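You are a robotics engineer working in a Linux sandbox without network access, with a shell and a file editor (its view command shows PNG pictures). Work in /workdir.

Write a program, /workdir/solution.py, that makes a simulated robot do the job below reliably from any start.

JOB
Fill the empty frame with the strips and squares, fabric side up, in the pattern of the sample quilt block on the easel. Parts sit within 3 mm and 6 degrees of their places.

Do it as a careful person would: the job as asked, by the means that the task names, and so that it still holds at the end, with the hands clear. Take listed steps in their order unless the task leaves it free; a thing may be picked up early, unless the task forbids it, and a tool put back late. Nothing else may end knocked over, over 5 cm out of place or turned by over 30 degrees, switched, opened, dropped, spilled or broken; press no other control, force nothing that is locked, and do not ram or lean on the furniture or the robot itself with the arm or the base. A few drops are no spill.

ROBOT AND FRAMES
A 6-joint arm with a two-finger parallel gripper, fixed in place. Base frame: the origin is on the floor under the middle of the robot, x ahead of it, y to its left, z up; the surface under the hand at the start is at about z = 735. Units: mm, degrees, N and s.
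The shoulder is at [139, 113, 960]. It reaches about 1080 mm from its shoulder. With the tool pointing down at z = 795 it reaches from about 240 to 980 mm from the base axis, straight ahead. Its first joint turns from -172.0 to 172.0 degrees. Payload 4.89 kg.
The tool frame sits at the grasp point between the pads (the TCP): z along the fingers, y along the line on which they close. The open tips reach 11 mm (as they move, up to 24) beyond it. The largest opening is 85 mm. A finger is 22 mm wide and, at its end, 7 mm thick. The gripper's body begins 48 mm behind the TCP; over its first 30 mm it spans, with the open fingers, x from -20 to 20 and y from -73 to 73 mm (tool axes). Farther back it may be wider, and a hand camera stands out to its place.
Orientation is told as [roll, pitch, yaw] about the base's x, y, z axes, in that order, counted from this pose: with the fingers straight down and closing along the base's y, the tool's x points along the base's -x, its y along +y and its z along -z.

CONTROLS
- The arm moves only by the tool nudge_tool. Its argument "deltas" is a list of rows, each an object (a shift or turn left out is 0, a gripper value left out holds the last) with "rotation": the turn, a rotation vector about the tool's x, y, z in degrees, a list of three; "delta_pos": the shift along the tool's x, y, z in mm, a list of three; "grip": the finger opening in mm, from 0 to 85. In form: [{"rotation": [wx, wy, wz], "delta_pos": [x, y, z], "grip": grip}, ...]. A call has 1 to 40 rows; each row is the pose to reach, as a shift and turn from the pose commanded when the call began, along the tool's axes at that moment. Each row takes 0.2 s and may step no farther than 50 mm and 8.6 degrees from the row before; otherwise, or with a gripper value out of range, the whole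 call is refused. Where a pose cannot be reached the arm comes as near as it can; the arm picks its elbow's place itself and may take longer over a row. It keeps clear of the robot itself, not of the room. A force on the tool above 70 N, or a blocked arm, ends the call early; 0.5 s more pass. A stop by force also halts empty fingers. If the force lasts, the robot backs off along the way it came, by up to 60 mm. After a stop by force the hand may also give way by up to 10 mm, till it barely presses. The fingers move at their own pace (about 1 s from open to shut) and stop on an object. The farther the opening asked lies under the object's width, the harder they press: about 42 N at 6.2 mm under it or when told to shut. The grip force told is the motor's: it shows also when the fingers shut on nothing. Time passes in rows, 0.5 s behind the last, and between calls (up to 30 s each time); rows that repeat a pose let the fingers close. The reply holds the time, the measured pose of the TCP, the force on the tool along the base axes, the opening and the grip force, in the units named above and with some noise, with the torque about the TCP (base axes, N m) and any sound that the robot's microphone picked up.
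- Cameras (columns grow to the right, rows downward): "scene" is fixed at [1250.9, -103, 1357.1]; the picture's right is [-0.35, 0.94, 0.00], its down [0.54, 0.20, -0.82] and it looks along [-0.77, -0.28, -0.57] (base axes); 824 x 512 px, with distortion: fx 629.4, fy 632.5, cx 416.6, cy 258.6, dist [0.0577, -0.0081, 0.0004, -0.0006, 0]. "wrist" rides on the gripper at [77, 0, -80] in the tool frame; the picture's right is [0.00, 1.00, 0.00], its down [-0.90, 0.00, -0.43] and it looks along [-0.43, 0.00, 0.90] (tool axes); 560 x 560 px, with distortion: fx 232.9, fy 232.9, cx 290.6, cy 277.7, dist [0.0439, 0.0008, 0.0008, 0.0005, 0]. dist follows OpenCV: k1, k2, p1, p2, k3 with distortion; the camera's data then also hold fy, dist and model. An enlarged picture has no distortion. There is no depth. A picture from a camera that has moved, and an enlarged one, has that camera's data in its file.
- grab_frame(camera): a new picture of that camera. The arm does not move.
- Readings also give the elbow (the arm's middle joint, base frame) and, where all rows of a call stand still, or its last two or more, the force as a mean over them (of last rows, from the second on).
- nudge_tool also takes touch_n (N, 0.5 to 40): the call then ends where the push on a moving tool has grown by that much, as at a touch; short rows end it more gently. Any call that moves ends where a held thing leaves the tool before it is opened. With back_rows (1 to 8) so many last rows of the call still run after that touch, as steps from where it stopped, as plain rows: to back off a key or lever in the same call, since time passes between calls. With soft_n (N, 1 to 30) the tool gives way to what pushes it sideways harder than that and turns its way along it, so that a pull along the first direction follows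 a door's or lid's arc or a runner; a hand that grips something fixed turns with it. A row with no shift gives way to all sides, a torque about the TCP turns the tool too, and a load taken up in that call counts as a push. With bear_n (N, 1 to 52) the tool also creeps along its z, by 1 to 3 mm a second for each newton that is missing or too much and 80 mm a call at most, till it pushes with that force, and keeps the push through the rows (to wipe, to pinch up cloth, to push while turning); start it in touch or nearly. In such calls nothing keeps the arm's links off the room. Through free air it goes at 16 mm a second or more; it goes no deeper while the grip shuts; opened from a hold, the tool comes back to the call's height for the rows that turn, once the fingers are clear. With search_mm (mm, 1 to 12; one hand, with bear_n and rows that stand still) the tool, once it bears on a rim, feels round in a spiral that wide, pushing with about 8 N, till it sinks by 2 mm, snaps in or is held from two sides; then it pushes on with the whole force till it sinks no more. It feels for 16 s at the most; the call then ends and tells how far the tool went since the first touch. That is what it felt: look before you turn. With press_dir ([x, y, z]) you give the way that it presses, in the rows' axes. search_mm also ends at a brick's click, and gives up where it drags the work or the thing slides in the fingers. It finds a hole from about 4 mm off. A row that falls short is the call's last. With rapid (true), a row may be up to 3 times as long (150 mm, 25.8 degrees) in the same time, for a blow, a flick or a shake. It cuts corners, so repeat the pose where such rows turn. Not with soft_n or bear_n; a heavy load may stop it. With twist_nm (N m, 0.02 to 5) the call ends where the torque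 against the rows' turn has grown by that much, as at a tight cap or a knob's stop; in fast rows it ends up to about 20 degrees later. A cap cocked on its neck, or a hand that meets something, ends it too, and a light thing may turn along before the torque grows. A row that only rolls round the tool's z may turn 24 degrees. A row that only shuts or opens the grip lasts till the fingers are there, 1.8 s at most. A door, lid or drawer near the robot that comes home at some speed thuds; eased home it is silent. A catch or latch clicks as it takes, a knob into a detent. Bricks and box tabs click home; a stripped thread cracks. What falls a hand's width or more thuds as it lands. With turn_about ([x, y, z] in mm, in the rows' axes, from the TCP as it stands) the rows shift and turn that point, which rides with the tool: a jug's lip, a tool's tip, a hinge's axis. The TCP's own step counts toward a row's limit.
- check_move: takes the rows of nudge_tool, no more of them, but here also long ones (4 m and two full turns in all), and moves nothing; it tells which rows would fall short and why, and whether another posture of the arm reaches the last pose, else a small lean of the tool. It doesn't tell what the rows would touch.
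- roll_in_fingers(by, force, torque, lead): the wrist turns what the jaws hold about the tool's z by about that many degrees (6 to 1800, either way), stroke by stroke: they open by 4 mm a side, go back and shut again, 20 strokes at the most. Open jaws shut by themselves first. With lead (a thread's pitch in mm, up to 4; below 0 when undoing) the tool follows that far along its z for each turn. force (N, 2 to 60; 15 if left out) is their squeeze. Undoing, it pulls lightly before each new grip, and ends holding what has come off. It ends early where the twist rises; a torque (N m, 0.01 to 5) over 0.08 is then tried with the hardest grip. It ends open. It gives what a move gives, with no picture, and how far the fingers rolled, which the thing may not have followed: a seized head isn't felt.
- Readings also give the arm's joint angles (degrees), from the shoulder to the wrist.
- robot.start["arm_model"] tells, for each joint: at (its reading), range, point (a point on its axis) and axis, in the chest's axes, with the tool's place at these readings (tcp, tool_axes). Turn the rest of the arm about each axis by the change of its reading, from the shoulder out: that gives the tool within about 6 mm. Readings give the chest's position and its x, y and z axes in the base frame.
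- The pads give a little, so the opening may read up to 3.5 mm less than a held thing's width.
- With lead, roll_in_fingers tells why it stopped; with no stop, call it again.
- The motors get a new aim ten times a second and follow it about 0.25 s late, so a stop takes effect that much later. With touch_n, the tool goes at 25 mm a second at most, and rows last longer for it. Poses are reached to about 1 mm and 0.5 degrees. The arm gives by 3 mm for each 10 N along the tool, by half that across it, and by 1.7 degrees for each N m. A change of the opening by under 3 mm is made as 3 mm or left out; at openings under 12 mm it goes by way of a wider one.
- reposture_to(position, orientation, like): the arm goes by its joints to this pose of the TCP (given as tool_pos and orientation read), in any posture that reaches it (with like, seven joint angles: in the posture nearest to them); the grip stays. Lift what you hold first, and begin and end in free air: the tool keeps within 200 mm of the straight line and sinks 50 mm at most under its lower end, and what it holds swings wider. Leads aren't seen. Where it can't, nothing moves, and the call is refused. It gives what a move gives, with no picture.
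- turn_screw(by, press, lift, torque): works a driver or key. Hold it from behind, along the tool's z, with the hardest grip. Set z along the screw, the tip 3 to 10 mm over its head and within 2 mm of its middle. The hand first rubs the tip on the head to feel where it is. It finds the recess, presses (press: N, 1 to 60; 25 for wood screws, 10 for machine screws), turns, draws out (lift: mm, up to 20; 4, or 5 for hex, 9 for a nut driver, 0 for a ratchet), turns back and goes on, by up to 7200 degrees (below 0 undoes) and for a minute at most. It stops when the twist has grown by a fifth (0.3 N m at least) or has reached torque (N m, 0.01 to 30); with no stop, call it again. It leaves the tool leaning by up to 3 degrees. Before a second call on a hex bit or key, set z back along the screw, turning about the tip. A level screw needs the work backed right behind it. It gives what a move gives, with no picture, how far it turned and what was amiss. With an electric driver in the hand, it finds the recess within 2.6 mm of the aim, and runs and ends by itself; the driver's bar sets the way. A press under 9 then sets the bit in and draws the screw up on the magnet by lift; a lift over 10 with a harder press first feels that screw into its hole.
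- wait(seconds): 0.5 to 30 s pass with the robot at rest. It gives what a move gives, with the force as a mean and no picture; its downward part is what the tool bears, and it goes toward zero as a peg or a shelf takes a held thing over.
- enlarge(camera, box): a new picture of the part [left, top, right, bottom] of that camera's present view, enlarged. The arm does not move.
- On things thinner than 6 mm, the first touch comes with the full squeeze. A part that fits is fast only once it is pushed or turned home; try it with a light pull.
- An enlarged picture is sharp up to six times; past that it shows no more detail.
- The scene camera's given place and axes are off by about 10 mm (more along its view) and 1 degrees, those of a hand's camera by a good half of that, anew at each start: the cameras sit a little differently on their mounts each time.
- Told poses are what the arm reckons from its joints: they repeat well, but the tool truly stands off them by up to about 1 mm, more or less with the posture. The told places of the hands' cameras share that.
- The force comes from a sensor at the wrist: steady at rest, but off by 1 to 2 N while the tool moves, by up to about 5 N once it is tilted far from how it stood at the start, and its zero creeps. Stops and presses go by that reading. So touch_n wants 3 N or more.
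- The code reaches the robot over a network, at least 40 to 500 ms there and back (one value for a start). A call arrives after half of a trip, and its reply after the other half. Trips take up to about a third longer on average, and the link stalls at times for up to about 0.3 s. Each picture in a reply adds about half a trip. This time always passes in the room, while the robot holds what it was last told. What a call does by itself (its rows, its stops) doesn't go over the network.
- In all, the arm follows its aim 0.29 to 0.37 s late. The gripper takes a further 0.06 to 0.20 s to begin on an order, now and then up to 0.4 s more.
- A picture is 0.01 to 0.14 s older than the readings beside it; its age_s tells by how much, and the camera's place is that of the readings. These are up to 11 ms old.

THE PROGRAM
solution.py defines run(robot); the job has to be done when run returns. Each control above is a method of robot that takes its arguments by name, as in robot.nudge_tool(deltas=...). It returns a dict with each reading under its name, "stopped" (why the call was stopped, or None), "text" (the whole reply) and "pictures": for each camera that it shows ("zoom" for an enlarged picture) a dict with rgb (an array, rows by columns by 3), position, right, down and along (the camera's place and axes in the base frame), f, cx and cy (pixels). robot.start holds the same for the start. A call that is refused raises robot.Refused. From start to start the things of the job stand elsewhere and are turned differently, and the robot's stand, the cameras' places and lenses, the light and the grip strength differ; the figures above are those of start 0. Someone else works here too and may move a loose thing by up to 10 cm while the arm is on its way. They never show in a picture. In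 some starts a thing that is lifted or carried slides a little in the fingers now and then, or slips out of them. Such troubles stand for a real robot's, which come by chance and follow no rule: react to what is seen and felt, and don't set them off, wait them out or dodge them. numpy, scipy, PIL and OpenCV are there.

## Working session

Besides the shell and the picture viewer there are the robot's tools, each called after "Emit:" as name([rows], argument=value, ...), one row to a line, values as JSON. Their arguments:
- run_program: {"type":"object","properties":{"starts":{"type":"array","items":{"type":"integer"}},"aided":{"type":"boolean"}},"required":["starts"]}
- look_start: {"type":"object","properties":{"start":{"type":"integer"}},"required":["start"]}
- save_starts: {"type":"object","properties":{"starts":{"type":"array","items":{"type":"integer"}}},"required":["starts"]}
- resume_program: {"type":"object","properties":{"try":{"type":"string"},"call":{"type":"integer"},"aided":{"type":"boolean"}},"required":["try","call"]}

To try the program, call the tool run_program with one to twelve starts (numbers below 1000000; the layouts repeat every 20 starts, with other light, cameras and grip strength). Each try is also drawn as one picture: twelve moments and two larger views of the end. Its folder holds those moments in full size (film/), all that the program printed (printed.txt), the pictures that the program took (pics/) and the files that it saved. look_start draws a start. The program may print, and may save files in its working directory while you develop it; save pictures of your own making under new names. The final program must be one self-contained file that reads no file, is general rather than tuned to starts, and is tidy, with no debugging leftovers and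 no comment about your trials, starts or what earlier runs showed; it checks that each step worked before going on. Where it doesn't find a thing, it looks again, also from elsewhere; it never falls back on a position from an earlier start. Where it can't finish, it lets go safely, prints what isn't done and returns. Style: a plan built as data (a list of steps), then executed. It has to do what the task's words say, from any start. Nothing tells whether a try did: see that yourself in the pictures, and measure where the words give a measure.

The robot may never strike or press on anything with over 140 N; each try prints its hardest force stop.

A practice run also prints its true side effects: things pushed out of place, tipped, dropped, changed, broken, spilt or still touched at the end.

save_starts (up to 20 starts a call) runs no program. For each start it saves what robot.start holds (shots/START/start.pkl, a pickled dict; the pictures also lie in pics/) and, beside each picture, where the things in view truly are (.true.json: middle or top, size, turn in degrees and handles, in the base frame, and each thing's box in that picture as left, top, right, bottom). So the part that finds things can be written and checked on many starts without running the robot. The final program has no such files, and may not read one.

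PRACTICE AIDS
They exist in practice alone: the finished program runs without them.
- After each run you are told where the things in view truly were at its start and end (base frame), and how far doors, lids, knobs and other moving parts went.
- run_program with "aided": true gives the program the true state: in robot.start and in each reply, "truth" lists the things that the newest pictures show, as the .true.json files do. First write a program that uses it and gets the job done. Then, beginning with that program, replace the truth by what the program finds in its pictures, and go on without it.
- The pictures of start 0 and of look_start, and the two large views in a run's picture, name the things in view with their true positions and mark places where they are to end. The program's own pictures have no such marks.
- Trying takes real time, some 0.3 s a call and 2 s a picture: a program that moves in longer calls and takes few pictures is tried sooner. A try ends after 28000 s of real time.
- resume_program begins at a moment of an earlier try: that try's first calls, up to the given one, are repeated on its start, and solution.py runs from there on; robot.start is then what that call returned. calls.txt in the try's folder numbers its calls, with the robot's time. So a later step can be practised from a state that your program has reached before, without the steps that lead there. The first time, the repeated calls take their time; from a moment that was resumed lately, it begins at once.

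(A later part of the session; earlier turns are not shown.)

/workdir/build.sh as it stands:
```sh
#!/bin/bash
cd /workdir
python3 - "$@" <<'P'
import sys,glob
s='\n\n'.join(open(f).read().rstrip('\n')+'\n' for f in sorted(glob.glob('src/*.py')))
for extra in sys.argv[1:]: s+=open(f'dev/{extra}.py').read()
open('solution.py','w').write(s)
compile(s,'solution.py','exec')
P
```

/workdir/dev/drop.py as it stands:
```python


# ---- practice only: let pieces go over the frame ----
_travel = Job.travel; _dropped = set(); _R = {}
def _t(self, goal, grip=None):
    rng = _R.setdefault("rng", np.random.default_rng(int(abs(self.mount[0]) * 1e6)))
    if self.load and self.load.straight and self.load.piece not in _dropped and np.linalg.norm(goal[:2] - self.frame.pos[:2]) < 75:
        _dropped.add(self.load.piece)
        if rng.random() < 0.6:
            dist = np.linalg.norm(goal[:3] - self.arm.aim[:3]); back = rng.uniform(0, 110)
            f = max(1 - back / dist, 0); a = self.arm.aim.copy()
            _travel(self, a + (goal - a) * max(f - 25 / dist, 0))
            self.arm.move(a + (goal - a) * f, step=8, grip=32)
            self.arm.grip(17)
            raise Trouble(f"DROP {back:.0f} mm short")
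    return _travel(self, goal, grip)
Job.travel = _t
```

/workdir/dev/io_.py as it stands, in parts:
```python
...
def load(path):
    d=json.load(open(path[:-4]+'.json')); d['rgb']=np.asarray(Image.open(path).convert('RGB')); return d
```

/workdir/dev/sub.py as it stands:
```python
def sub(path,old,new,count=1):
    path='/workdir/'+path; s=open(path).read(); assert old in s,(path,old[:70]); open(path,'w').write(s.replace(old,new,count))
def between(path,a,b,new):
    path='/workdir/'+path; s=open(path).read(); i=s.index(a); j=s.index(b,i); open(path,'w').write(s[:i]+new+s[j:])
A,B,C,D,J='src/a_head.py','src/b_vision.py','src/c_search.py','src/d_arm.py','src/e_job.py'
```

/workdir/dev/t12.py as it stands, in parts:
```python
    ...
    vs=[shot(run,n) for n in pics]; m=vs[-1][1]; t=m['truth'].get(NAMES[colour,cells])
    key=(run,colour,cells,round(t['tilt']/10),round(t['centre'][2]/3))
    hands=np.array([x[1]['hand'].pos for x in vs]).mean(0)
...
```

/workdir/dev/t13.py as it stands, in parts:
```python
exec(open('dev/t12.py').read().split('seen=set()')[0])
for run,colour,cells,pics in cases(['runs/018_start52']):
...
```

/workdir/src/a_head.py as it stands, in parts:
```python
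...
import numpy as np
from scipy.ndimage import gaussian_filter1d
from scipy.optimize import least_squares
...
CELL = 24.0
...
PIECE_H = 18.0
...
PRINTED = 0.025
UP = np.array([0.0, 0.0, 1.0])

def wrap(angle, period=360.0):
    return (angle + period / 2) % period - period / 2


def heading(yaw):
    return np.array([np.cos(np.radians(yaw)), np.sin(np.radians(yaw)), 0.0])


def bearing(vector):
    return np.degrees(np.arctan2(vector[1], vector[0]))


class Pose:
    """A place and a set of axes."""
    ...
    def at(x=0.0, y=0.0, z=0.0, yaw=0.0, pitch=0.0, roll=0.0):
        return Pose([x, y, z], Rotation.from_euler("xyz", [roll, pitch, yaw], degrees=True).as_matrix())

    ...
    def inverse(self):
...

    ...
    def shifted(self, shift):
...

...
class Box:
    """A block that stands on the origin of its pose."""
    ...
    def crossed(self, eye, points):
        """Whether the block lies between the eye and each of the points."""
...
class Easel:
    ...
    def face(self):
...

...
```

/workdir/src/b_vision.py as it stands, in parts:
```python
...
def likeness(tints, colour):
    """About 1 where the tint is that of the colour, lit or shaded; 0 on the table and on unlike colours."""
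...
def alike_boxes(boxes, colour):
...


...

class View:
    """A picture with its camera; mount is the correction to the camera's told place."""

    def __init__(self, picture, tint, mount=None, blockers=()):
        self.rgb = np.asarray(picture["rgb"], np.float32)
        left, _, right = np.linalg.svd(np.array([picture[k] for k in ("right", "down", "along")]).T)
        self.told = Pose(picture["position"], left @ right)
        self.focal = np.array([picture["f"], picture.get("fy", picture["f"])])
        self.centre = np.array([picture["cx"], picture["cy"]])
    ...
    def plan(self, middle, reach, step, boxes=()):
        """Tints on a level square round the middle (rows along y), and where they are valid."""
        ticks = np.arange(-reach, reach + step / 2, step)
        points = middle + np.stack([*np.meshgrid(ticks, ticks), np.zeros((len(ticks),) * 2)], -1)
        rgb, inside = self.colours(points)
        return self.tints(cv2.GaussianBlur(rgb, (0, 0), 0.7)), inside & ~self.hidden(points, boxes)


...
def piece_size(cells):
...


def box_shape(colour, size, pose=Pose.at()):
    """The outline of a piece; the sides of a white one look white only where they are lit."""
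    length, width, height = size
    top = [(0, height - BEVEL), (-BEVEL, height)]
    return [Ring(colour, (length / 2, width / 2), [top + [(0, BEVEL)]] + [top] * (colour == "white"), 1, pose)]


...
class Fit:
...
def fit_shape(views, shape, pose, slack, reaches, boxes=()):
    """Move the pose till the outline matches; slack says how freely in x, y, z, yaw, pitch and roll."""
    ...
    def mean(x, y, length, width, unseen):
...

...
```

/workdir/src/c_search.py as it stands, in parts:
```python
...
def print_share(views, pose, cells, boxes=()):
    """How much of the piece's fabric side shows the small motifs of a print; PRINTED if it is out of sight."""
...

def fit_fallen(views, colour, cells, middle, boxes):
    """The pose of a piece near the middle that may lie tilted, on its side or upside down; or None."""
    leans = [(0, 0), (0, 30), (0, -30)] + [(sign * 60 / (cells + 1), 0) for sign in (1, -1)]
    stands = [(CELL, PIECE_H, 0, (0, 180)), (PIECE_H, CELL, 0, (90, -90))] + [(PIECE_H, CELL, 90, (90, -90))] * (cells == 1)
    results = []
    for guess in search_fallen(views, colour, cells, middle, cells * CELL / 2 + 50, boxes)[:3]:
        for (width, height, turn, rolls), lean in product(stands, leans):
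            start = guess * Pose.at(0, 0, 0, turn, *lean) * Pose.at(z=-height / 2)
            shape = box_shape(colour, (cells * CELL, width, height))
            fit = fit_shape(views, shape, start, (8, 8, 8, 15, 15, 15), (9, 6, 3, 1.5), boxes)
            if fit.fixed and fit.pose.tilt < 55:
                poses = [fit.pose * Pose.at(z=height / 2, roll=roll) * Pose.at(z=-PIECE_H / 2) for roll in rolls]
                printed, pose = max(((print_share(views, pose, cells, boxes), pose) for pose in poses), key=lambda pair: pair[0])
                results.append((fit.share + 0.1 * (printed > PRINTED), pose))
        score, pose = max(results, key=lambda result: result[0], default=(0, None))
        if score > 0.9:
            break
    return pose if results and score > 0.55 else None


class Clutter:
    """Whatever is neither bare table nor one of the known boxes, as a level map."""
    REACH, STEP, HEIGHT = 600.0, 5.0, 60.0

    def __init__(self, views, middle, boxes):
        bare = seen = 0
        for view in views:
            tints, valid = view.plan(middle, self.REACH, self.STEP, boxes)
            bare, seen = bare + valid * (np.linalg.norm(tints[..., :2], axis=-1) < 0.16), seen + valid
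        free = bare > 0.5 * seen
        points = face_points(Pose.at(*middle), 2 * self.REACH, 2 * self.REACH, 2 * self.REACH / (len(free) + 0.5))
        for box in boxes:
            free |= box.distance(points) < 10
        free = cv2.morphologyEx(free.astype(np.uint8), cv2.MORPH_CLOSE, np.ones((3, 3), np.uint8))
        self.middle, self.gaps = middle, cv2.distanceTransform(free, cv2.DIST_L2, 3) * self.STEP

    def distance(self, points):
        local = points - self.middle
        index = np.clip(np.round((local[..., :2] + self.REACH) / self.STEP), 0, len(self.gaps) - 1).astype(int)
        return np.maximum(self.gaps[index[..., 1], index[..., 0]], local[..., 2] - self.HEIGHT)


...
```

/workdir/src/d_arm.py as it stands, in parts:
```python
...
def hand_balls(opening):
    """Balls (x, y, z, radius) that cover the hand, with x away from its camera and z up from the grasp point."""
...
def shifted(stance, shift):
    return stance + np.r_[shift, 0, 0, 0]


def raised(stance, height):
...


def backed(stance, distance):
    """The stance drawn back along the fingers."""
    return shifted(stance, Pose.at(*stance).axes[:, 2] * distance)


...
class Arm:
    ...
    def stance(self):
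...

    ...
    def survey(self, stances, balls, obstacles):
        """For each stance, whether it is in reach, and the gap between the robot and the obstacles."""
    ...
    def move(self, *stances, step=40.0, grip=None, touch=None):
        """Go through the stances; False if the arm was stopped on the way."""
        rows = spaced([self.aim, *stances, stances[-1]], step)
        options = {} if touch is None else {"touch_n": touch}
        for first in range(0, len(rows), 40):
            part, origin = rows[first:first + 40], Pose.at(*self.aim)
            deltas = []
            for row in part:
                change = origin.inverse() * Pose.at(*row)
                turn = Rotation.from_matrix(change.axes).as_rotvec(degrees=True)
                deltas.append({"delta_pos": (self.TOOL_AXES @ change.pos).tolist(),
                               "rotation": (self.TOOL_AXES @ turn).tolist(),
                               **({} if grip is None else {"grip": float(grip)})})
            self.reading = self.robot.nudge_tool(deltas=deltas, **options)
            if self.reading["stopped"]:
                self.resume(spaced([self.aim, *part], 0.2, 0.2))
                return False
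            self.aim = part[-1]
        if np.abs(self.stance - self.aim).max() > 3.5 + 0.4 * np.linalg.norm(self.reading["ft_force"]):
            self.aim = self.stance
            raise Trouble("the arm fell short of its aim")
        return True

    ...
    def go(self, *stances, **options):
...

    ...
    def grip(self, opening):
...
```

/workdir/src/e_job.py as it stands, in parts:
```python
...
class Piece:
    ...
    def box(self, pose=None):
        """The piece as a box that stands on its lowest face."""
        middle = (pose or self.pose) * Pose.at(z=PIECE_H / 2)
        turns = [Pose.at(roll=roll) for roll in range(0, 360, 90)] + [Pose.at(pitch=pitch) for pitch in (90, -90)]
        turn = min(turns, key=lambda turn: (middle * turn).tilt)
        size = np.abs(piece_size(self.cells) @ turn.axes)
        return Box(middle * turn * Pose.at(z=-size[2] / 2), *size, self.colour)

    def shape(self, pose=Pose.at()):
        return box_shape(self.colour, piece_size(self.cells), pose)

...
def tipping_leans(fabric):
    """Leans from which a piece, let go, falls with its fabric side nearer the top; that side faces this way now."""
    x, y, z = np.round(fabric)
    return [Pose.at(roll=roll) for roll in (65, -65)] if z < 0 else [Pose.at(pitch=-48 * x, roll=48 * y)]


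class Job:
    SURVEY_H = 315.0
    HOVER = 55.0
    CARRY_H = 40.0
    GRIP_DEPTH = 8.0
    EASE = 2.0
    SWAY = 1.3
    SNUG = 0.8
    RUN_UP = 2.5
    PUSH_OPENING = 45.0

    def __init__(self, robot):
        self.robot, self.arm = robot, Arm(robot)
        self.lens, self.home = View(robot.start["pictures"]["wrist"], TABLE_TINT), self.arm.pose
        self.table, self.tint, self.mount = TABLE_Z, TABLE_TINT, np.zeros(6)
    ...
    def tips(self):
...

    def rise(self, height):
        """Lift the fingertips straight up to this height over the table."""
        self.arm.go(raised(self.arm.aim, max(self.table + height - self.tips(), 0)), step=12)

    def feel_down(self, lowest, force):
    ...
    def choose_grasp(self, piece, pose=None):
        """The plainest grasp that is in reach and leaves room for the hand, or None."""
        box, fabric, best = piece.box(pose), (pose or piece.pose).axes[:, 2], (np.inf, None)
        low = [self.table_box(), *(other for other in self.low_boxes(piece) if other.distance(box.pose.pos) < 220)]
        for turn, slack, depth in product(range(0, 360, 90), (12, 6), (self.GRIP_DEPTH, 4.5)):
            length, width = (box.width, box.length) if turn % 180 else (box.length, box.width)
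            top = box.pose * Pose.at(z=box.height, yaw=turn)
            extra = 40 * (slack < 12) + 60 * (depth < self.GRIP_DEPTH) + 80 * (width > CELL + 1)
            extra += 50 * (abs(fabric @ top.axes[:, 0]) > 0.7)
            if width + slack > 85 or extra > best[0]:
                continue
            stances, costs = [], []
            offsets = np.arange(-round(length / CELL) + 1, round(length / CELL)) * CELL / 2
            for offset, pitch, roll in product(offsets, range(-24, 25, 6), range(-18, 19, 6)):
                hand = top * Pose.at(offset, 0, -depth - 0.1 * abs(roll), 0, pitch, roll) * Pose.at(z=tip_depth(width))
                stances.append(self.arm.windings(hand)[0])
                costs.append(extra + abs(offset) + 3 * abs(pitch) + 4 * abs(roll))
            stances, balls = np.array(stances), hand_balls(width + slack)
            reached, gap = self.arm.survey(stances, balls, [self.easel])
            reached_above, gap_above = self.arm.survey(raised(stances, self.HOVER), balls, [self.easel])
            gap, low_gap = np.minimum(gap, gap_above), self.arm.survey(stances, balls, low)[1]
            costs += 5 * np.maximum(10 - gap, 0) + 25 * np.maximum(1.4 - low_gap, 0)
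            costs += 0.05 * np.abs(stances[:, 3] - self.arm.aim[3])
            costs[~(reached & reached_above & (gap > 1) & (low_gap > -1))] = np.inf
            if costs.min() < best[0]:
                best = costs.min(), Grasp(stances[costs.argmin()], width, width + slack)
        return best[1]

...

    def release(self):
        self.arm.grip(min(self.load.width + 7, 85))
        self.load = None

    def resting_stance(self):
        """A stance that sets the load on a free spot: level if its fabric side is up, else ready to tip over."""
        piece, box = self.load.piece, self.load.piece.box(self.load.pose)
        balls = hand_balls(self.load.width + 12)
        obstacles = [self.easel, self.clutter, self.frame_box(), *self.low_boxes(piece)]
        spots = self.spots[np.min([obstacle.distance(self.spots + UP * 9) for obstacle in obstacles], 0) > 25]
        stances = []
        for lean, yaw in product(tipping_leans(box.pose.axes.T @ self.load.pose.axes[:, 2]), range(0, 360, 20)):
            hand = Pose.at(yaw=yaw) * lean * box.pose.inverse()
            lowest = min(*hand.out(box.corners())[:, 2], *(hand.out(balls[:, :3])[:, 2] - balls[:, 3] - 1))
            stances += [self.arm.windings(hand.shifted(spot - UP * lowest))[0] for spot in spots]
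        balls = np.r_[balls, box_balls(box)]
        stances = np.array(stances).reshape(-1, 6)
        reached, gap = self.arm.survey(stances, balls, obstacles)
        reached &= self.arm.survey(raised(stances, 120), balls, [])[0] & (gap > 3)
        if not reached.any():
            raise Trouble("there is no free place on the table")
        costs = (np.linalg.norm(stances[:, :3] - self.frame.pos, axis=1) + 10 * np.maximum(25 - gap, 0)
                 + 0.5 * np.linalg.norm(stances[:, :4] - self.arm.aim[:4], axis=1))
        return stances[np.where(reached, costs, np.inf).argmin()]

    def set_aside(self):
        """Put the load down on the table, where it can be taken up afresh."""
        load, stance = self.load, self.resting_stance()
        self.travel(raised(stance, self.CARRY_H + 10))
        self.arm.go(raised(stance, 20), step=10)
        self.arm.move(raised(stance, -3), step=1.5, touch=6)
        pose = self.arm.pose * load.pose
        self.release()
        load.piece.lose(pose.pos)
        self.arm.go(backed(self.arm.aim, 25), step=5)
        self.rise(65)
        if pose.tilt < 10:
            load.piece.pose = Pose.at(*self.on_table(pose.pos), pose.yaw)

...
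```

View /workdir/dev/t.png

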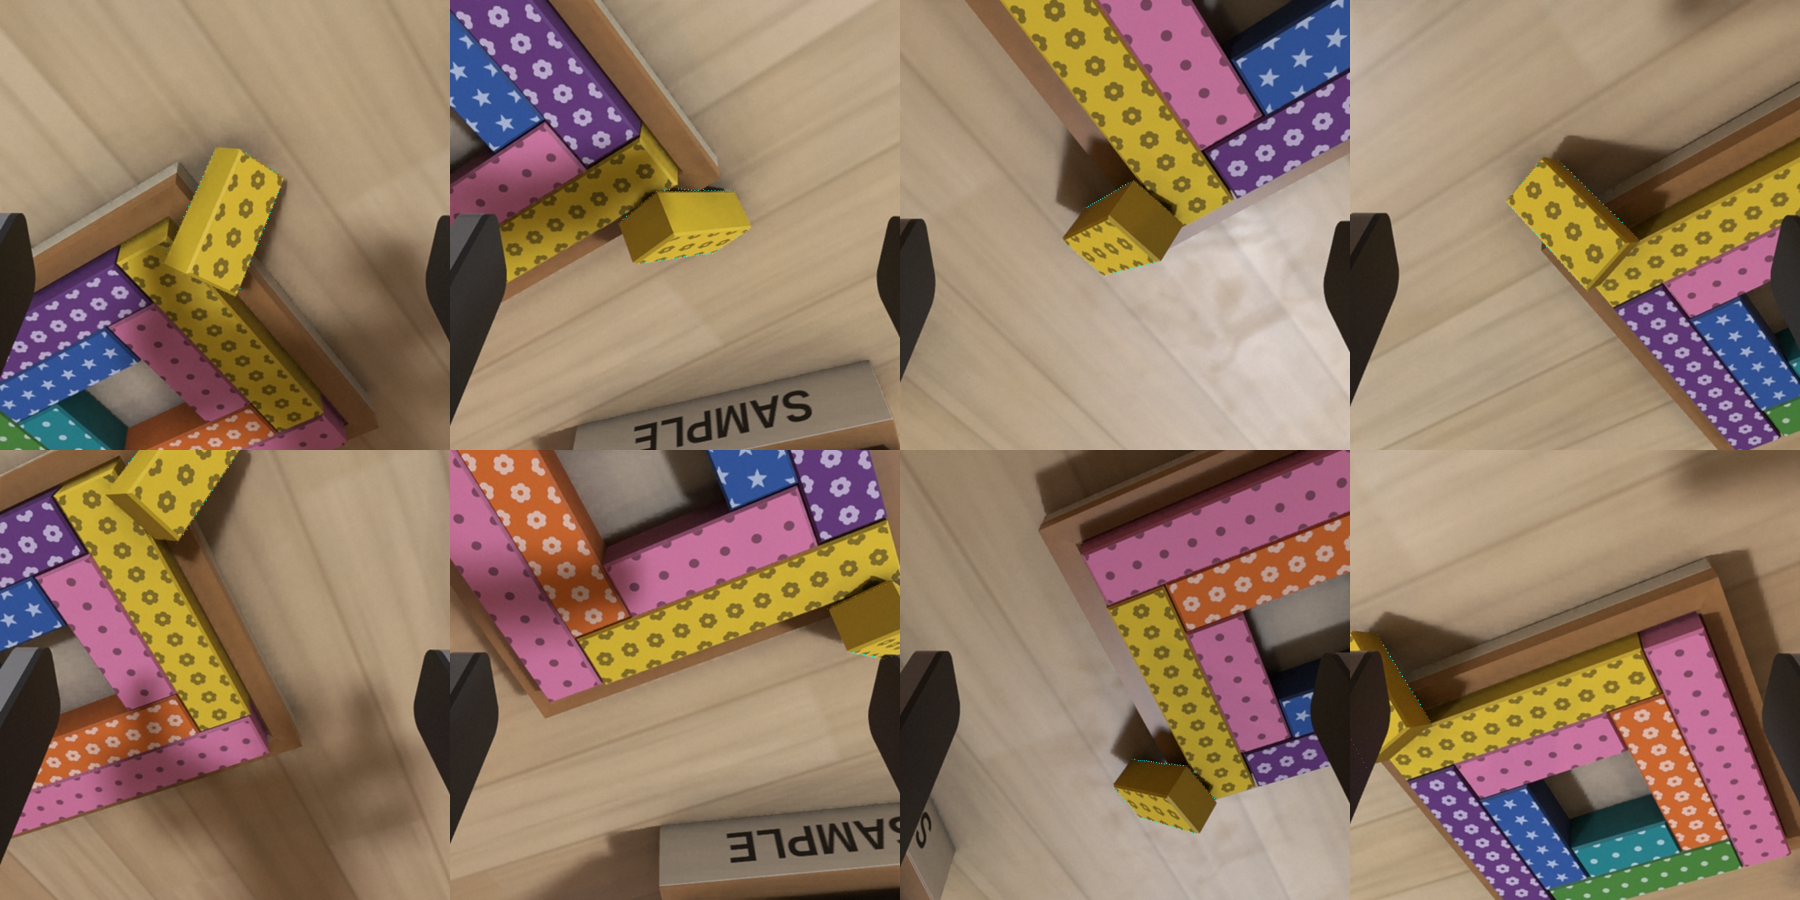

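```bash
cd /workdir && python3 - <<'P'
exec(open('dev/sub.py').read())
sub(J,"for roll in (65, -65)]","for roll in (58, -58)]")
sub(J,'''            extra = 40 * (slack < 12) + 60 * (depth < self.GRIP_DEPTH) + 80 * (width > CELL + 1)
''','''            extra = 40 * (slack < 12) + 60 * (depth != depths[0]) + 80 * (width > CELL + 1)
''')
sub(J,'''        for turn, slack, depth in product(range(0, 360, 90), (12, 6), (self.GRIP_DEPTH, 4.5)):
''','''        depths = (self.TIP_GRIP, self.GRIP_DEPTH) if fabric[2] < -0.7 else (self.GRIP_DEPTH, self.TIP_GRIP)
        for turn, slack, depth in product(range(0, 360, 90), (12, 6), depths):
''')
sub(J,'''"""The plainest grasp that is in reach and leaves room for the hand, or None."""''',
 '''"""The plainest grasp that is in reach and leaves room for the hand, or None.

        A piece that lies upside down is taken with the very tips, so that its edge can be stood on the table.
        """''')
sub(J,"    GRIP_DEPTH = 8.0\n","    GRIP_DEPTH = 8.0\n    TIP_GRIP = 4.3\n")
sub(J,'''    def release(self):
        self.arm.grip(min(self.load.width + 7, 85))
''','''    def release(self, slack=7.0):
        self.arm.grip(min(self.load.width + slack, 85))
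''')
sub(J,'''        self.arm.move(raised(stance, -3), step=1.5, touch=6)
        pose = self.arm.pose * load.pose
        self.release()
''','''        self.arm.move(raised(stance, -12), step=1.2, touch=6)
        pose = self.arm.pose * load.pose
        self.release(4.5)
''')
sub(J,'''self.arm.survey(raised(stances, 120), balls, [])[0] & (gap > 3)''','''self.arm.survey(raised(backed(stances, 30), 100), balls, [])[0] & (gap > 3)''')
sub(D,'''    return stance + np.r_[shift, 0, 0, 0]
''','''    return stance + shift @ np.eye(3, 6)
''')
sub(D,'''    return shifted(stance, Pose.at(*stance).axes[:, 2] * distance)
''','''    return shifted(stance, Rotation.from_euler("xyz", stance[..., :2:-1], degrees=True).apply(UP * distance))
''')
sub(J,'''        """Lift the fingertips straight up to this height over the table."""
        self.arm.go(raised(self.arm.aim, max(self.table + height - self.tips(), 0)), step=12)
''','''        """Lift the fingertips to this height over the table: straight up, or inward where the reach ends."""
        above = raised(self.arm.aim, max(self.table + height - self.tips(), 0))
        goals = shifted(above, np.outer(np.arange(0, 150, 10), heading(bearing(self.arm.base - above[:3]))))
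        self.arm.go(goals[self.arm.survey(goals, hand_balls(0), [])[0].argmax()], step=12)
''')
s=open('dev/drop.py').read()
s=s.replace('np.random.default_rng(int(abs(self.mount[0]) * 1e6)))','np.random.default_rng(0))')
open('dev/drop.py','w').write(s)
open('dev/short.py','w').write('''

_lay = Job.lay
def _lay2(self, piece):
    if len(self.laid) >= 2 or _S["n"] > 260: raise SystemExit
    return _lay(self, piece)
Job.lay = _lay2
_run2 = run
def run(robot):
    try: _run2(robot)
    except SystemExit: pass
''')
P
./build.sh hook drop short
```

```text
(no output)
```

Emit:
run_program(starts=[50], aided=true)

```text
start 50: the program ran to its end; ended at 350 s after 154 calls; force stops 0; side effects: none; picture: runs/019_start50/film.png
truly, at the start (base frame, mm): empty frame middle [385.0, -576.0, 744.0], turned 171.0 degrees; red square middle [256.0, -603.0, 744.0], turned 145.0 degrees; white square middle [341.0, -439.0, 744.0], turned 6.0 degrees; yellow short strip middle [184.0, -442.0, 744.0], turned -167.0 degrees; teal short strip middle [481.0, -716.0, 744.0], turned 79.0 degrees; blue short strip middle [576.0, -473.0, 744.0], turned -8.0 degrees; pink short strip middle [610.0, -643.0, 744.0], turned 117.0 degrees; orange strip middle [675.0, -454.0, 744.0], turned -101.0 degrees; green strip middle [194.0, -561.0, 744.0], turned 93.0 degrees; purple long strip middle [206.0, -674.0, 744.0], turned 13.0 degrees; yellow long strip middle [192.0, -816.0, 744.0], turned -84.0 degrees; pink long strip middle [613.0, -559.0, 744.0], turned 179.0 degrees
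truly, at the end (base frame, mm): empty frame middle [385.0, -575.0, 744.0], turned 171.0 degrees; red square middle [256.0, -603.0, 744.0], turned 145.0 degrees; white square middle [341.0, -439.0, 744.0], turned 6.0 degrees; yellow short strip middle [184.0, -442.0, 744.0], turned -167.0 degrees; teal short strip middle [481.0, -716.0, 744.0], turned 79.0 degrees; blue short strip middle [576.0, -473.0, 744.0], turned -8.0 degrees; pink short strip middle [610.0, -643.0, 744.0], turned 117.0 degrees; orange strip middle [675.0, -454.0, 744.0], turned -101.0 degrees; green strip middle [194.0, -561.0, 744.0], turned 93.0 degrees; purple long strip middle [206.0, -674.0, 744.0], turned 13.0 degrees; yellow long strip middle [387.0, -637.0, 755.0], turned -9.0 degrees; pink long strip middle [325.0, -566.0, 755.0], turned -99.0 degrees; quilt block sample middle [405.0, -853.0, 830.0], turned -165.0 degrees; lantern roof middle [740.0, -715.0, 761.0], turned -176.0 degrees; battery tea light middle [780.0, -535.0, 753.0], turned -180.0 degrees
lay the yellow strip of 5 cells: DROP 5 mm short
```

```bash
cd /workdir && grep -v "fit#" runs/019_start50/log.txt | grep -A130 "DROP" | grep -v "^   #.*op 8[45]" | cut -c1-150 | head -70
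```

```text
!! lay the yellow strip of 5 cells: DROP 5 mm short
> recover
   #66 t142 n3  [384.1, -638.3, 809.2] [-0.3, 0.1, -10.1] F [-0.09, -0.01, -0.27] M [-0.01, -0.05, -0.01] op 24.1 0.0  
   #67 t144 n4  [384.3, -638.5, 838.8] [-0.3, 0.1, -10.1] F [-0.2, 0.4, -0.6] M [-0.04, -0.02, -0.01] op 24.1 0.1  
> lay the yellow strip of 5 cells
> look_round
   #74 t160 n8  [353.1, -714.5, 823.3] [0.1, 0.3, 160.9] F [-0.4, 0.3, 0.1] M [-0.03, -0.06, 0.03] op 36.7 0.1  
  print 0.000
> study the yellow strip of 5 cells
< study True [array([ 352.98, -714.32,  752.73,  160.69,   -0.05,  179.88])] cpu 5.7
> take the yellow strip of 5 cells
   #84 t180 n5  [353.4, -714.9, 828.0] [0.2, 0.1, -19.3] F [-0.3, 0.0, 0.1] M [-0.01, -0.05, 0.0] op 35.7 0.1  
   #85 t182 n4  [353.0, -714.8, 786.3] [0.2, 0.1, -19.3] F [-0.1, 0.4, 0.1] M [-0.06, -0.01, 0.02] op 35.7 0.1  
   #86 t184 n9 T [353.1, -714.7, 772.4] [0.2, 0.1, -19.3] F [-0.2, 0.6, -0.2] M [-0.09, -0.06, 0.01] op 35.7 0.0  
   #87 t186 n3  [353.1, -714.6, 772.4] [0.2, 0.1, -19.3] F [-0.19, 0.45, -0.14] M [-0.07, -0.05, 0.02] op 24.1 22.5  
   #88 t188 n5  [353.1, -714.6, 812.8] [0.2, 0.1, -19.3] F [0.2, 0.3, -1.3] M [-0.02, 0.01, 0.02] op 24.1 22.5  
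< take in hand [  -0.17    0.    -19.68  180.      0.05 -180.  ] w 23.999999999999996 cpu 0.0
> set_aside
   #89 t193 n18  [326.2, -713.4, 818.6] [-58.2, -0.1, -79.9] F [0.8, 1.2, 0.9] M [-0.12, 0.0, 0.1] op 24.1 22.6  
   #90 t194 n4  [325.8, -713.3, 788.0] [-58.2, -0.1, -79.8] F [1.2, 1.6, 1.3] M [-0.15, -0.06, 0.13] op 24.1 22.3  
   #91 t200 n28 T [326.2, -714.1, 764.5] [-58.4, 0.0, -79.9] F [1.1, 0.8, 2.0] M [-0.09, -0.03, 0.09] op 24.1 22.3 stopped in row 24: the force on the
   #92 t202 n3  [326.0, -714.1, 765.0] [-58.0, -0.1, -79.9] F [0.32, 1.16, 3.36] M [-0.15, -0.05, 0.16] op 27.9 0.0  
   #93 t204 n6  [347.7, -709.9, 777.6] [-57.9, -0.1, -79.9] F [0.5, 1.5, 1.3] M [-0.15, -0.04, 0.14] op 27.9 0.1  
   #94 t206 n5  [347.5, -709.6, 823.6] [-57.9, -0.1, -79.9] F [0.5, 1.2, 1.0] M [-0.13, -0.01, 0.07] op 27.9 0.0  
> look_round
   #101 t227 n17  [310.2, -717.2, 823.3] [0.0, 0.0, -79.6] F [0.1, 0.6, 0.0] M [-0.08, 0.02, 0.02] op 36.0 0.0  
> study the yellow strip of 5 cells
< study True [array([ 317.85, -715.45,  746.88,  100.22,   -0.04,  -90.05])] cpu 6.6
> take the yellow strip of 5 cells
   #111 t255 n16  [309.5, -716.7, 829.8] [-0.2, -0.1, -80.0] F [-0.4, -0.1, -0.4] M [0.02, -0.06, 0.03] op 29.9 0.1  
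   #112 t256 n4  [309.5, -717.5, 788.8] [-0.2, -0.1, -79.9] F [-0.6, 0.3, 0.2] M [-0.03, -0.1, 0.01] op 29.9 0.1  
   #113 t259 n8 T [309.4, -717.4, 774.9] [-0.2, -0.1, -79.9] F [-0.1, 0.5, 0.1] M [-0.04, -0.03, 0.03] op 29.9 0.1  
   #114 t261 n3  [309.4, -717.4, 774.9] [-0.2, -0.1, -79.9] F [-0.02, 0.41, 0.24] M [-0.03, -0.01, 0.03] op 18.0 24.2  
   #115 t263 n5  [309.5, -717.1, 815.2] [-0.2, -0.1, -79.9] F [0.0, 0.5, -0.7] M [-0.05, 0.0, -0.01] op 18.0 24.1  
< take in hand [  -0.47    9.    -28.03 -180.     -0.14  -90.  ] w 18.000000000000007 cpu 0.0
> set_aside
   #116 t266 n8  [324.4, -714.1, 817.6] [-48.1, -0.2, -80.1] F [0.4, 1.4, 0.7] M [-0.17, 0.0, 0.11] op 18.0 24.5  
   #117 t267 n4  [324.6, -714.0, 787.8] [-48.1, -0.2, -80.1] F [0.7, 1.0, 0.5] M [-0.13, 0.04, 0.06] op 18.0 24.5  
   #118 t272 n28 T [324.6, -714.2, 767.6] [-48.1, -0.1, -80.0] F [0.8, 0.7, 2.2] M [-0.08, 0.0, 0.08] op 18.0 24.2 stopped in row 21: the force on the
   #119 t274 n3  [324.6, -714.1, 767.6] [-48.1, -0.1, -80.1] F [0.63, 1.13, 1.22] M [-0.14, 0.02, 0.09] op 23.1 0.1  
   #120 t276 n7  [342.4, -711.2, 784.4] [-48.1, -0.1, -80.1] F [0.4, 1.4, 0.6] M [-0.17, 0.04, 0.13] op 23.1 0.1  
   #121 t278 n5  [341.9, -711.1, 823.8] [-48.1, -0.1, -80.1] F [1.0, 1.2, 0.5] M [-0.15, 0.09, 0.07] op 23.1 0.1  
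> look_round
   #128 t299 n17  [310.7, -716.3, 823.9] [0.0, -0.1, -80.0] F [-0.2, 0.1, -0.1] M [-0.01, -0.04, 0.04] op 36.0 0.0  
  print 0.263
> take the yellow strip of 5 cells
   #130 t301 n4  [311.3, -716.3, 782.2] [0.0, 0.0, -80.1] F [0.1, 0.0, 0.3] M [0.04, 0.01, 0.01] op 36.0 0.0  
   #131 t304 n8 T [311.2, -716.3, 768.7] [0.0, -0.1, -80.1] F [-0.2, -0.1, -0.2] M [0.04, -0.03, 0.02] op 36.0 0.0  
   #132 t305 n3  [311.3, -716.3, 768.9] [0.0, -0.1, -80.1] F [-0.13, 0.19, 0.03] M [-0.02, -0.01, 0.02] op 24.1 22.6  
   #133 t307 n5  [311.4, -716.1, 808.5] [0.0, 0.0, -80.1] F [-0.1, 0.5, -1.1] M [-0.05, 0.01, -0.01] op 24.1 22.1  
< take in hand [  -0.2   -0.   -34.2 -180.    -0.1   -0. ] w 24.0 cpu 0.0
> insert the yellow strip of 5 cells
> aim_at_slot the yellow strip of 5 cells
   #134 t310 n10  [387.1, -635.5, 808.6] [0.0, 0.0, -9.3] F [-0.3, -0.1, -0.5] M [0.05, -0.06, 0.0] op 24.1 22.3  
< aim_at_slot in hand [  -0.87   -0.31  -34.14 -179.89   -0.11   -0.  ] gaps [-0.49] cpu 0.1
   #136 t312 n3  [388.3, -634.7, 800.5] [-0.1, 0.0, -9.4] F [-0.3, 0.2, -0.3] M [0.0, -0.05, 0.02] op 24.1 22.0  
   #137 t321 n40 T [388.7, -634.9, 780.6] [-0.1, 0.0, -9.4] F [-0.3, 0.4, -0.4] M [-0.04, -0.02, 0.01] op 24.1 23.0  
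   #138 t322 n3  [388.8, -634.9, 780.6] [-0.1, 0.0, -9.4] F [-0.16, 0.43, -0.07] M [-0.08, 0.01, 0.01] op 31.3 0.1  
> press the yellow strip of 5 cells
   #139 t324 n4  [388.6, -634.7, 807.4] [-0.1, 0.0, -9.4] F [0.1, 0.5, -0.4] M [-0.04, 0.02, 0.01] op 31.3 0.1  
   #140 t325 n2  [387.6, -635.6, 808.2] [-0.1, 0.0, -9.4] F [0.4, 0.2, -0.5] M [0.0, 0.06, 0.01] op 31.3 0.0  
   #141 t327 n3  [387.6, -635.5, 808.2] [-0.1, 0.0, -9.0] F [0.26, 0.33, -0.66] M [0.02, 0.08, 0.0] op 0.0 22.9  
   #142 t332 n19 T [387.9, -635.5, 787.8] [-0.1, 0.0, -9.0] F [0.4, 0.4, 0.7] M [-0.08, 0.05, 0.02] op 0.0 21.7 stopped in row 19: the force on the to
   #143 t333 n2  [387.7, -635.5, 797.6] [-0.1, 0.0, -9.0] F [0.0, 0.2, -0.5] M [0.02, -0.01, 0.0] op 0.0 22.7  
< press proud -0.20 cpu 0.0
> push
   #144 t334 n4  [387.9, -635.8, 801.6] [-18.0, -0.2, -8.9] F [-0.5, 0.1, -0.2] M [0.0, -0.07, 0.01] op 45.2 0.1  
   #145 t336 n2  [387.5, -635.6, 797.6] [-17.9, -0.1, -8.9] F [-0.5, -0.2, 0.1] M [0.05, -0.07, 0.03] op 45.2 0.0  
   #146 t337 n2  [387.5, -635.6, 797.6] [-17.9, -0.1, -8.9] F [-0.6, 0.1, 0.2] M [0.02, -0.1, 0.04] op 45.2 0.0  
   #147 t338 n2  [387.5, -635.6, 797.6] [-17.9, -0.1, -8.9] F [-0.7, -0.1, 0.1] M [0.03, -0.1, 0.04] op 45.2 0.0  
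```

```bash
cd /workdir && cp -r src dev/src_v2 && python3 - <<'P'
exec(open('dev/sub.py').read())
sub(B,'''def box_shape(''','''def standing_box(pose, colour, cells):
    """The piece with this pose as a box that stands on its lowest face."""
    middle = pose * Pose.at(z=PIECE_H / 2)
    turns = [Pose.at(roll=roll) for roll in range(0, 360, 90)] + [Pose.at(pitch=pitch) for pitch in (90, -90)]
    turn = min(turns, key=lambda turn: (middle * turn).tilt)
    size = np.abs(piece_size(cells) @ turn.axes)
    return Box(middle * turn * Pose.at(z=-size[2] / 2), *size, colour)


def box_shape(''')
between(J,'''        """The piece as a box that stands on its lowest face."""''','''    def shape(self''','''        return standing_box(pose or self.pose, self.colour, self.cells)

''')
between(C,"def fit_fallen(","class Clutter",'''def colour_volume(views, colour, middle, reach, step, boxes):
    """How well the views agree on the colour, on a grid (z, y, x) over the table."""
    alike, levels = alike_boxes(boxes, colour), []
    for height in np.arange(0, 100, step):
        total = count = 0
        points = level_grid(middle + UP * height, reach, step)
        for view in views:
            tints, valid = view.plan(middle + UP * height, reach, step, boxes)
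            level = np.clip(likeness(tints, colour), 0, 1)
            for box in alike:
                level *= 1 - 0.4 * box.crossed(view.camera.pos, 3 * points - 2 * view.camera.pos)
            total, count = total + valid * level, count + valid
        levels.append((total / np.maximum(count, 1.5)) ** 2)
    return np.array(levels)


def likely_poses(views, colour, cells, middle, boxes):
    """Poses near the middle in which a piece lies wholly where the views show its colour, the likeliest first."""
    step, reach, rng = 3.0, cells * CELL / 2 + 60, np.random.default_rng(0)
    volume = colour_volume(views, colour, middle, reach, step, boxes)
    points = np.array(list(product(np.linspace(-1, 1, 3 * cells) * (cells * CELL / 2 - 2), (-10, 0, 10), (-7, 7))))

    def best(trials, count):
        axes = Rotation.from_euler("xyz", trials[:, :2:-1], degrees=True).as_matrix()
        places = trials[:, None, :3] + points @ axes.transpose(0, 2, 1) + (reach, reach, 0)
        return trials[np.argsort(-map_coordinates(volume, places.T[::-1] / step, order=1).mean(0))[:count]]

    lean = min(90, 200 / cells)
    poses = []
    for trials in rng.uniform((-50, -50, 9, 0, -lean, -90), (50, 50, 45, 180, lean, 90), (5, 6000, 6)):
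        for spread in (8, 6, 4, 3, 2, 1):
            kept = best(trials, 20)
            trials = np.r_[kept, np.repeat(kept, 25, 0) + rng.normal(size=(500, 6)) * spread * (1, 1, 1, 2, 2, 3)]
        poses.append(best(trials, 1)[0])
    return [Pose.at(*pose).shifted(middle) for pose in best(np.array(poses), len(poses))]


def fit_fallen(views, colour, cells, middle, boxes):
    """The pose of a piece near the middle that may lie tilted, on its side or upside down; or None."""
    turns = [Pose.at(), Pose.at(roll=90), Pose.at(roll=45), Pose.at(roll=-45)] + [Pose.at(pitch=90)] * (cells == 1)
    results = []
    for guess, turn in product(likely_poses(views, colour, cells, middle, boxes), turns):
        start = guess * turn * Pose.at(z=-PIECE_H / 2)
        box = standing_box(start, colour, cells)
        shape = box_shape(colour, (box.length, box.width, box.height))
        fit = fit_shape(views, shape, box.pose, (8, 8, 8, 15, 15, 15), (9, 6, 3, 1.5), boxes)
        if fit.fixed and fit.share > 0.55:
            pose = fit.pose * box.pose.inverse() * start
            poses = [pose, pose * Pose.at(z=PIECE_H, roll=180)]
            printed, pose = max(((print_share(views, pose, cells, boxes), pose) for pose in poses), key=first)
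            results.append((fit.share + 0.1 * (printed > PRINTED), pose))
    return max(results, key=first, default=(0, None))[1]


''')
sub(B,'''        ticks = np.arange(-reach, reach + step / 2, step)
        points = middle + np.stack([*np.meshgrid(ticks, ticks), np.zeros((len(ticks),) * 2)], -1)
        rgb, inside''','''        points = level_grid(middle, reach, step)
        rgb, inside''')
sub(B,'''class View:''','''def level_grid(middle, reach, step):
    ticks = np.arange(-reach, reach + step / 2, step)
    return middle + np.stack([*np.meshgrid(ticks, ticks), np.zeros((len(ticks),) * 2)], -1)


class View:''')
sub(A,"import gaussian_filter1d","import gaussian_filter1d, map_coordinates")
sub(A,"def wrap(","def first(pair):\n    return pair[0]\n\n\ndef wrap(")
import re
for f in (B,C,D,J):
    s=open(f).read(); s=re.sub(r"key=lambda (\w+): \1\[0\]\)",r"key=first)",s); open(f,'w').write(s)
sub(D,"for first in range(0, len(rows), 40):\n            part, origin = rows[first:first + 40]","for start in range(0, len(rows), 40):\n            part, origin = rows[start:start + 40]")
s=open('dev/t12.py').read()
s=s.replace("    key=(run","    if t['centre'][2]>782 or 110<t['tilt']<118: continue\n    key=(run")
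open('dev/t12.py','w').write(s)
P
grep -n "first" src/*.py | grep -v '"""' | cut -c1-140; python3 dev/t12.py 014 015 017 018 019
```

```text
src/a_head.py:44:def first(pair):
src/c_search.py:74:        found.append(max(fits, key=first)[1] if fits else None)
src/c_search.py:139:            printed, pose = max(((print_share(views, pose, cells, boxes), pose) for pose in poses), key=first)
src/c_search.py:141:    return max(results, key=first, default=(0, None))[1]
src/c_search.py:200:    return max(peaks, key=first)
src/c_search.py:224:    return min(options, key=first) if options else None
src/e_job.py:241:            score, self.frame = max(finds, key=first)
014_start21 48 pink 6 err [-0.3 -0.1 -0.6] tilt 5 5 z 760.0 7s 
015_start23 119 purple 5 err [-0.3  0.6 -0.5] tilt 91 90 z 747.0 6s 
015_start25 133 green 4 err [-0.3 -0.2 -0.1] tilt 9 9 z 770.0 5s 
018_start48 74 yellow 5 err [-0.9 -0.5  0.2] tilt 10 10 z 765.0 7s 
018_start48 122 purple 5 err [-1.5 -0.4 -0.3] tilt 1 0 z 773.0 7s 
018_start48 349 yellow 2 err [-1.2 -1.1 -0.2] tilt 179 180 z 744.0 4s 
018_start49 73 yellow 5 err [-0.9  0.3 -1.3] tilt 10 10 z 766.0 7s 
018_start49 320 yellow 2 err [-1.4 -0.  -1.2] tilt 179 180 z 744.0 5s 
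018_start50 101 yellow 5 err [ 0.3 -0.2 -0. ] tilt 180 180 z 744.0 7s 
018_start52 71 yellow 5 err [-1.4  0.2 -1.2] tilt 11 11 z 766.0 6s 
018_start52 141 purple 5 err [-0.6  0.1 -1.3] tilt 4 4 z 759.0 7s 
018_start52 380 yellow 2 err [-1.   1.1 -1.6] tilt 40 41 z 759.0 4s 
018_start52 476 red 1 err [-1.   0.9 -1. ] tilt 90 90 z 747.0 6s 
018_start52 543 white 1 err [-1.1 -0.4 -0.6] tilt 43 44 z 752.0 5s 
019_start50 77 yellow 5 err [-0.  -0.3 -0.3] tilt 180 180 z 744.0 7s 
019_start50 104 yellow 5 err [-0.  -1.  -0.1] tilt 90 90 z 747.0 6s 
```

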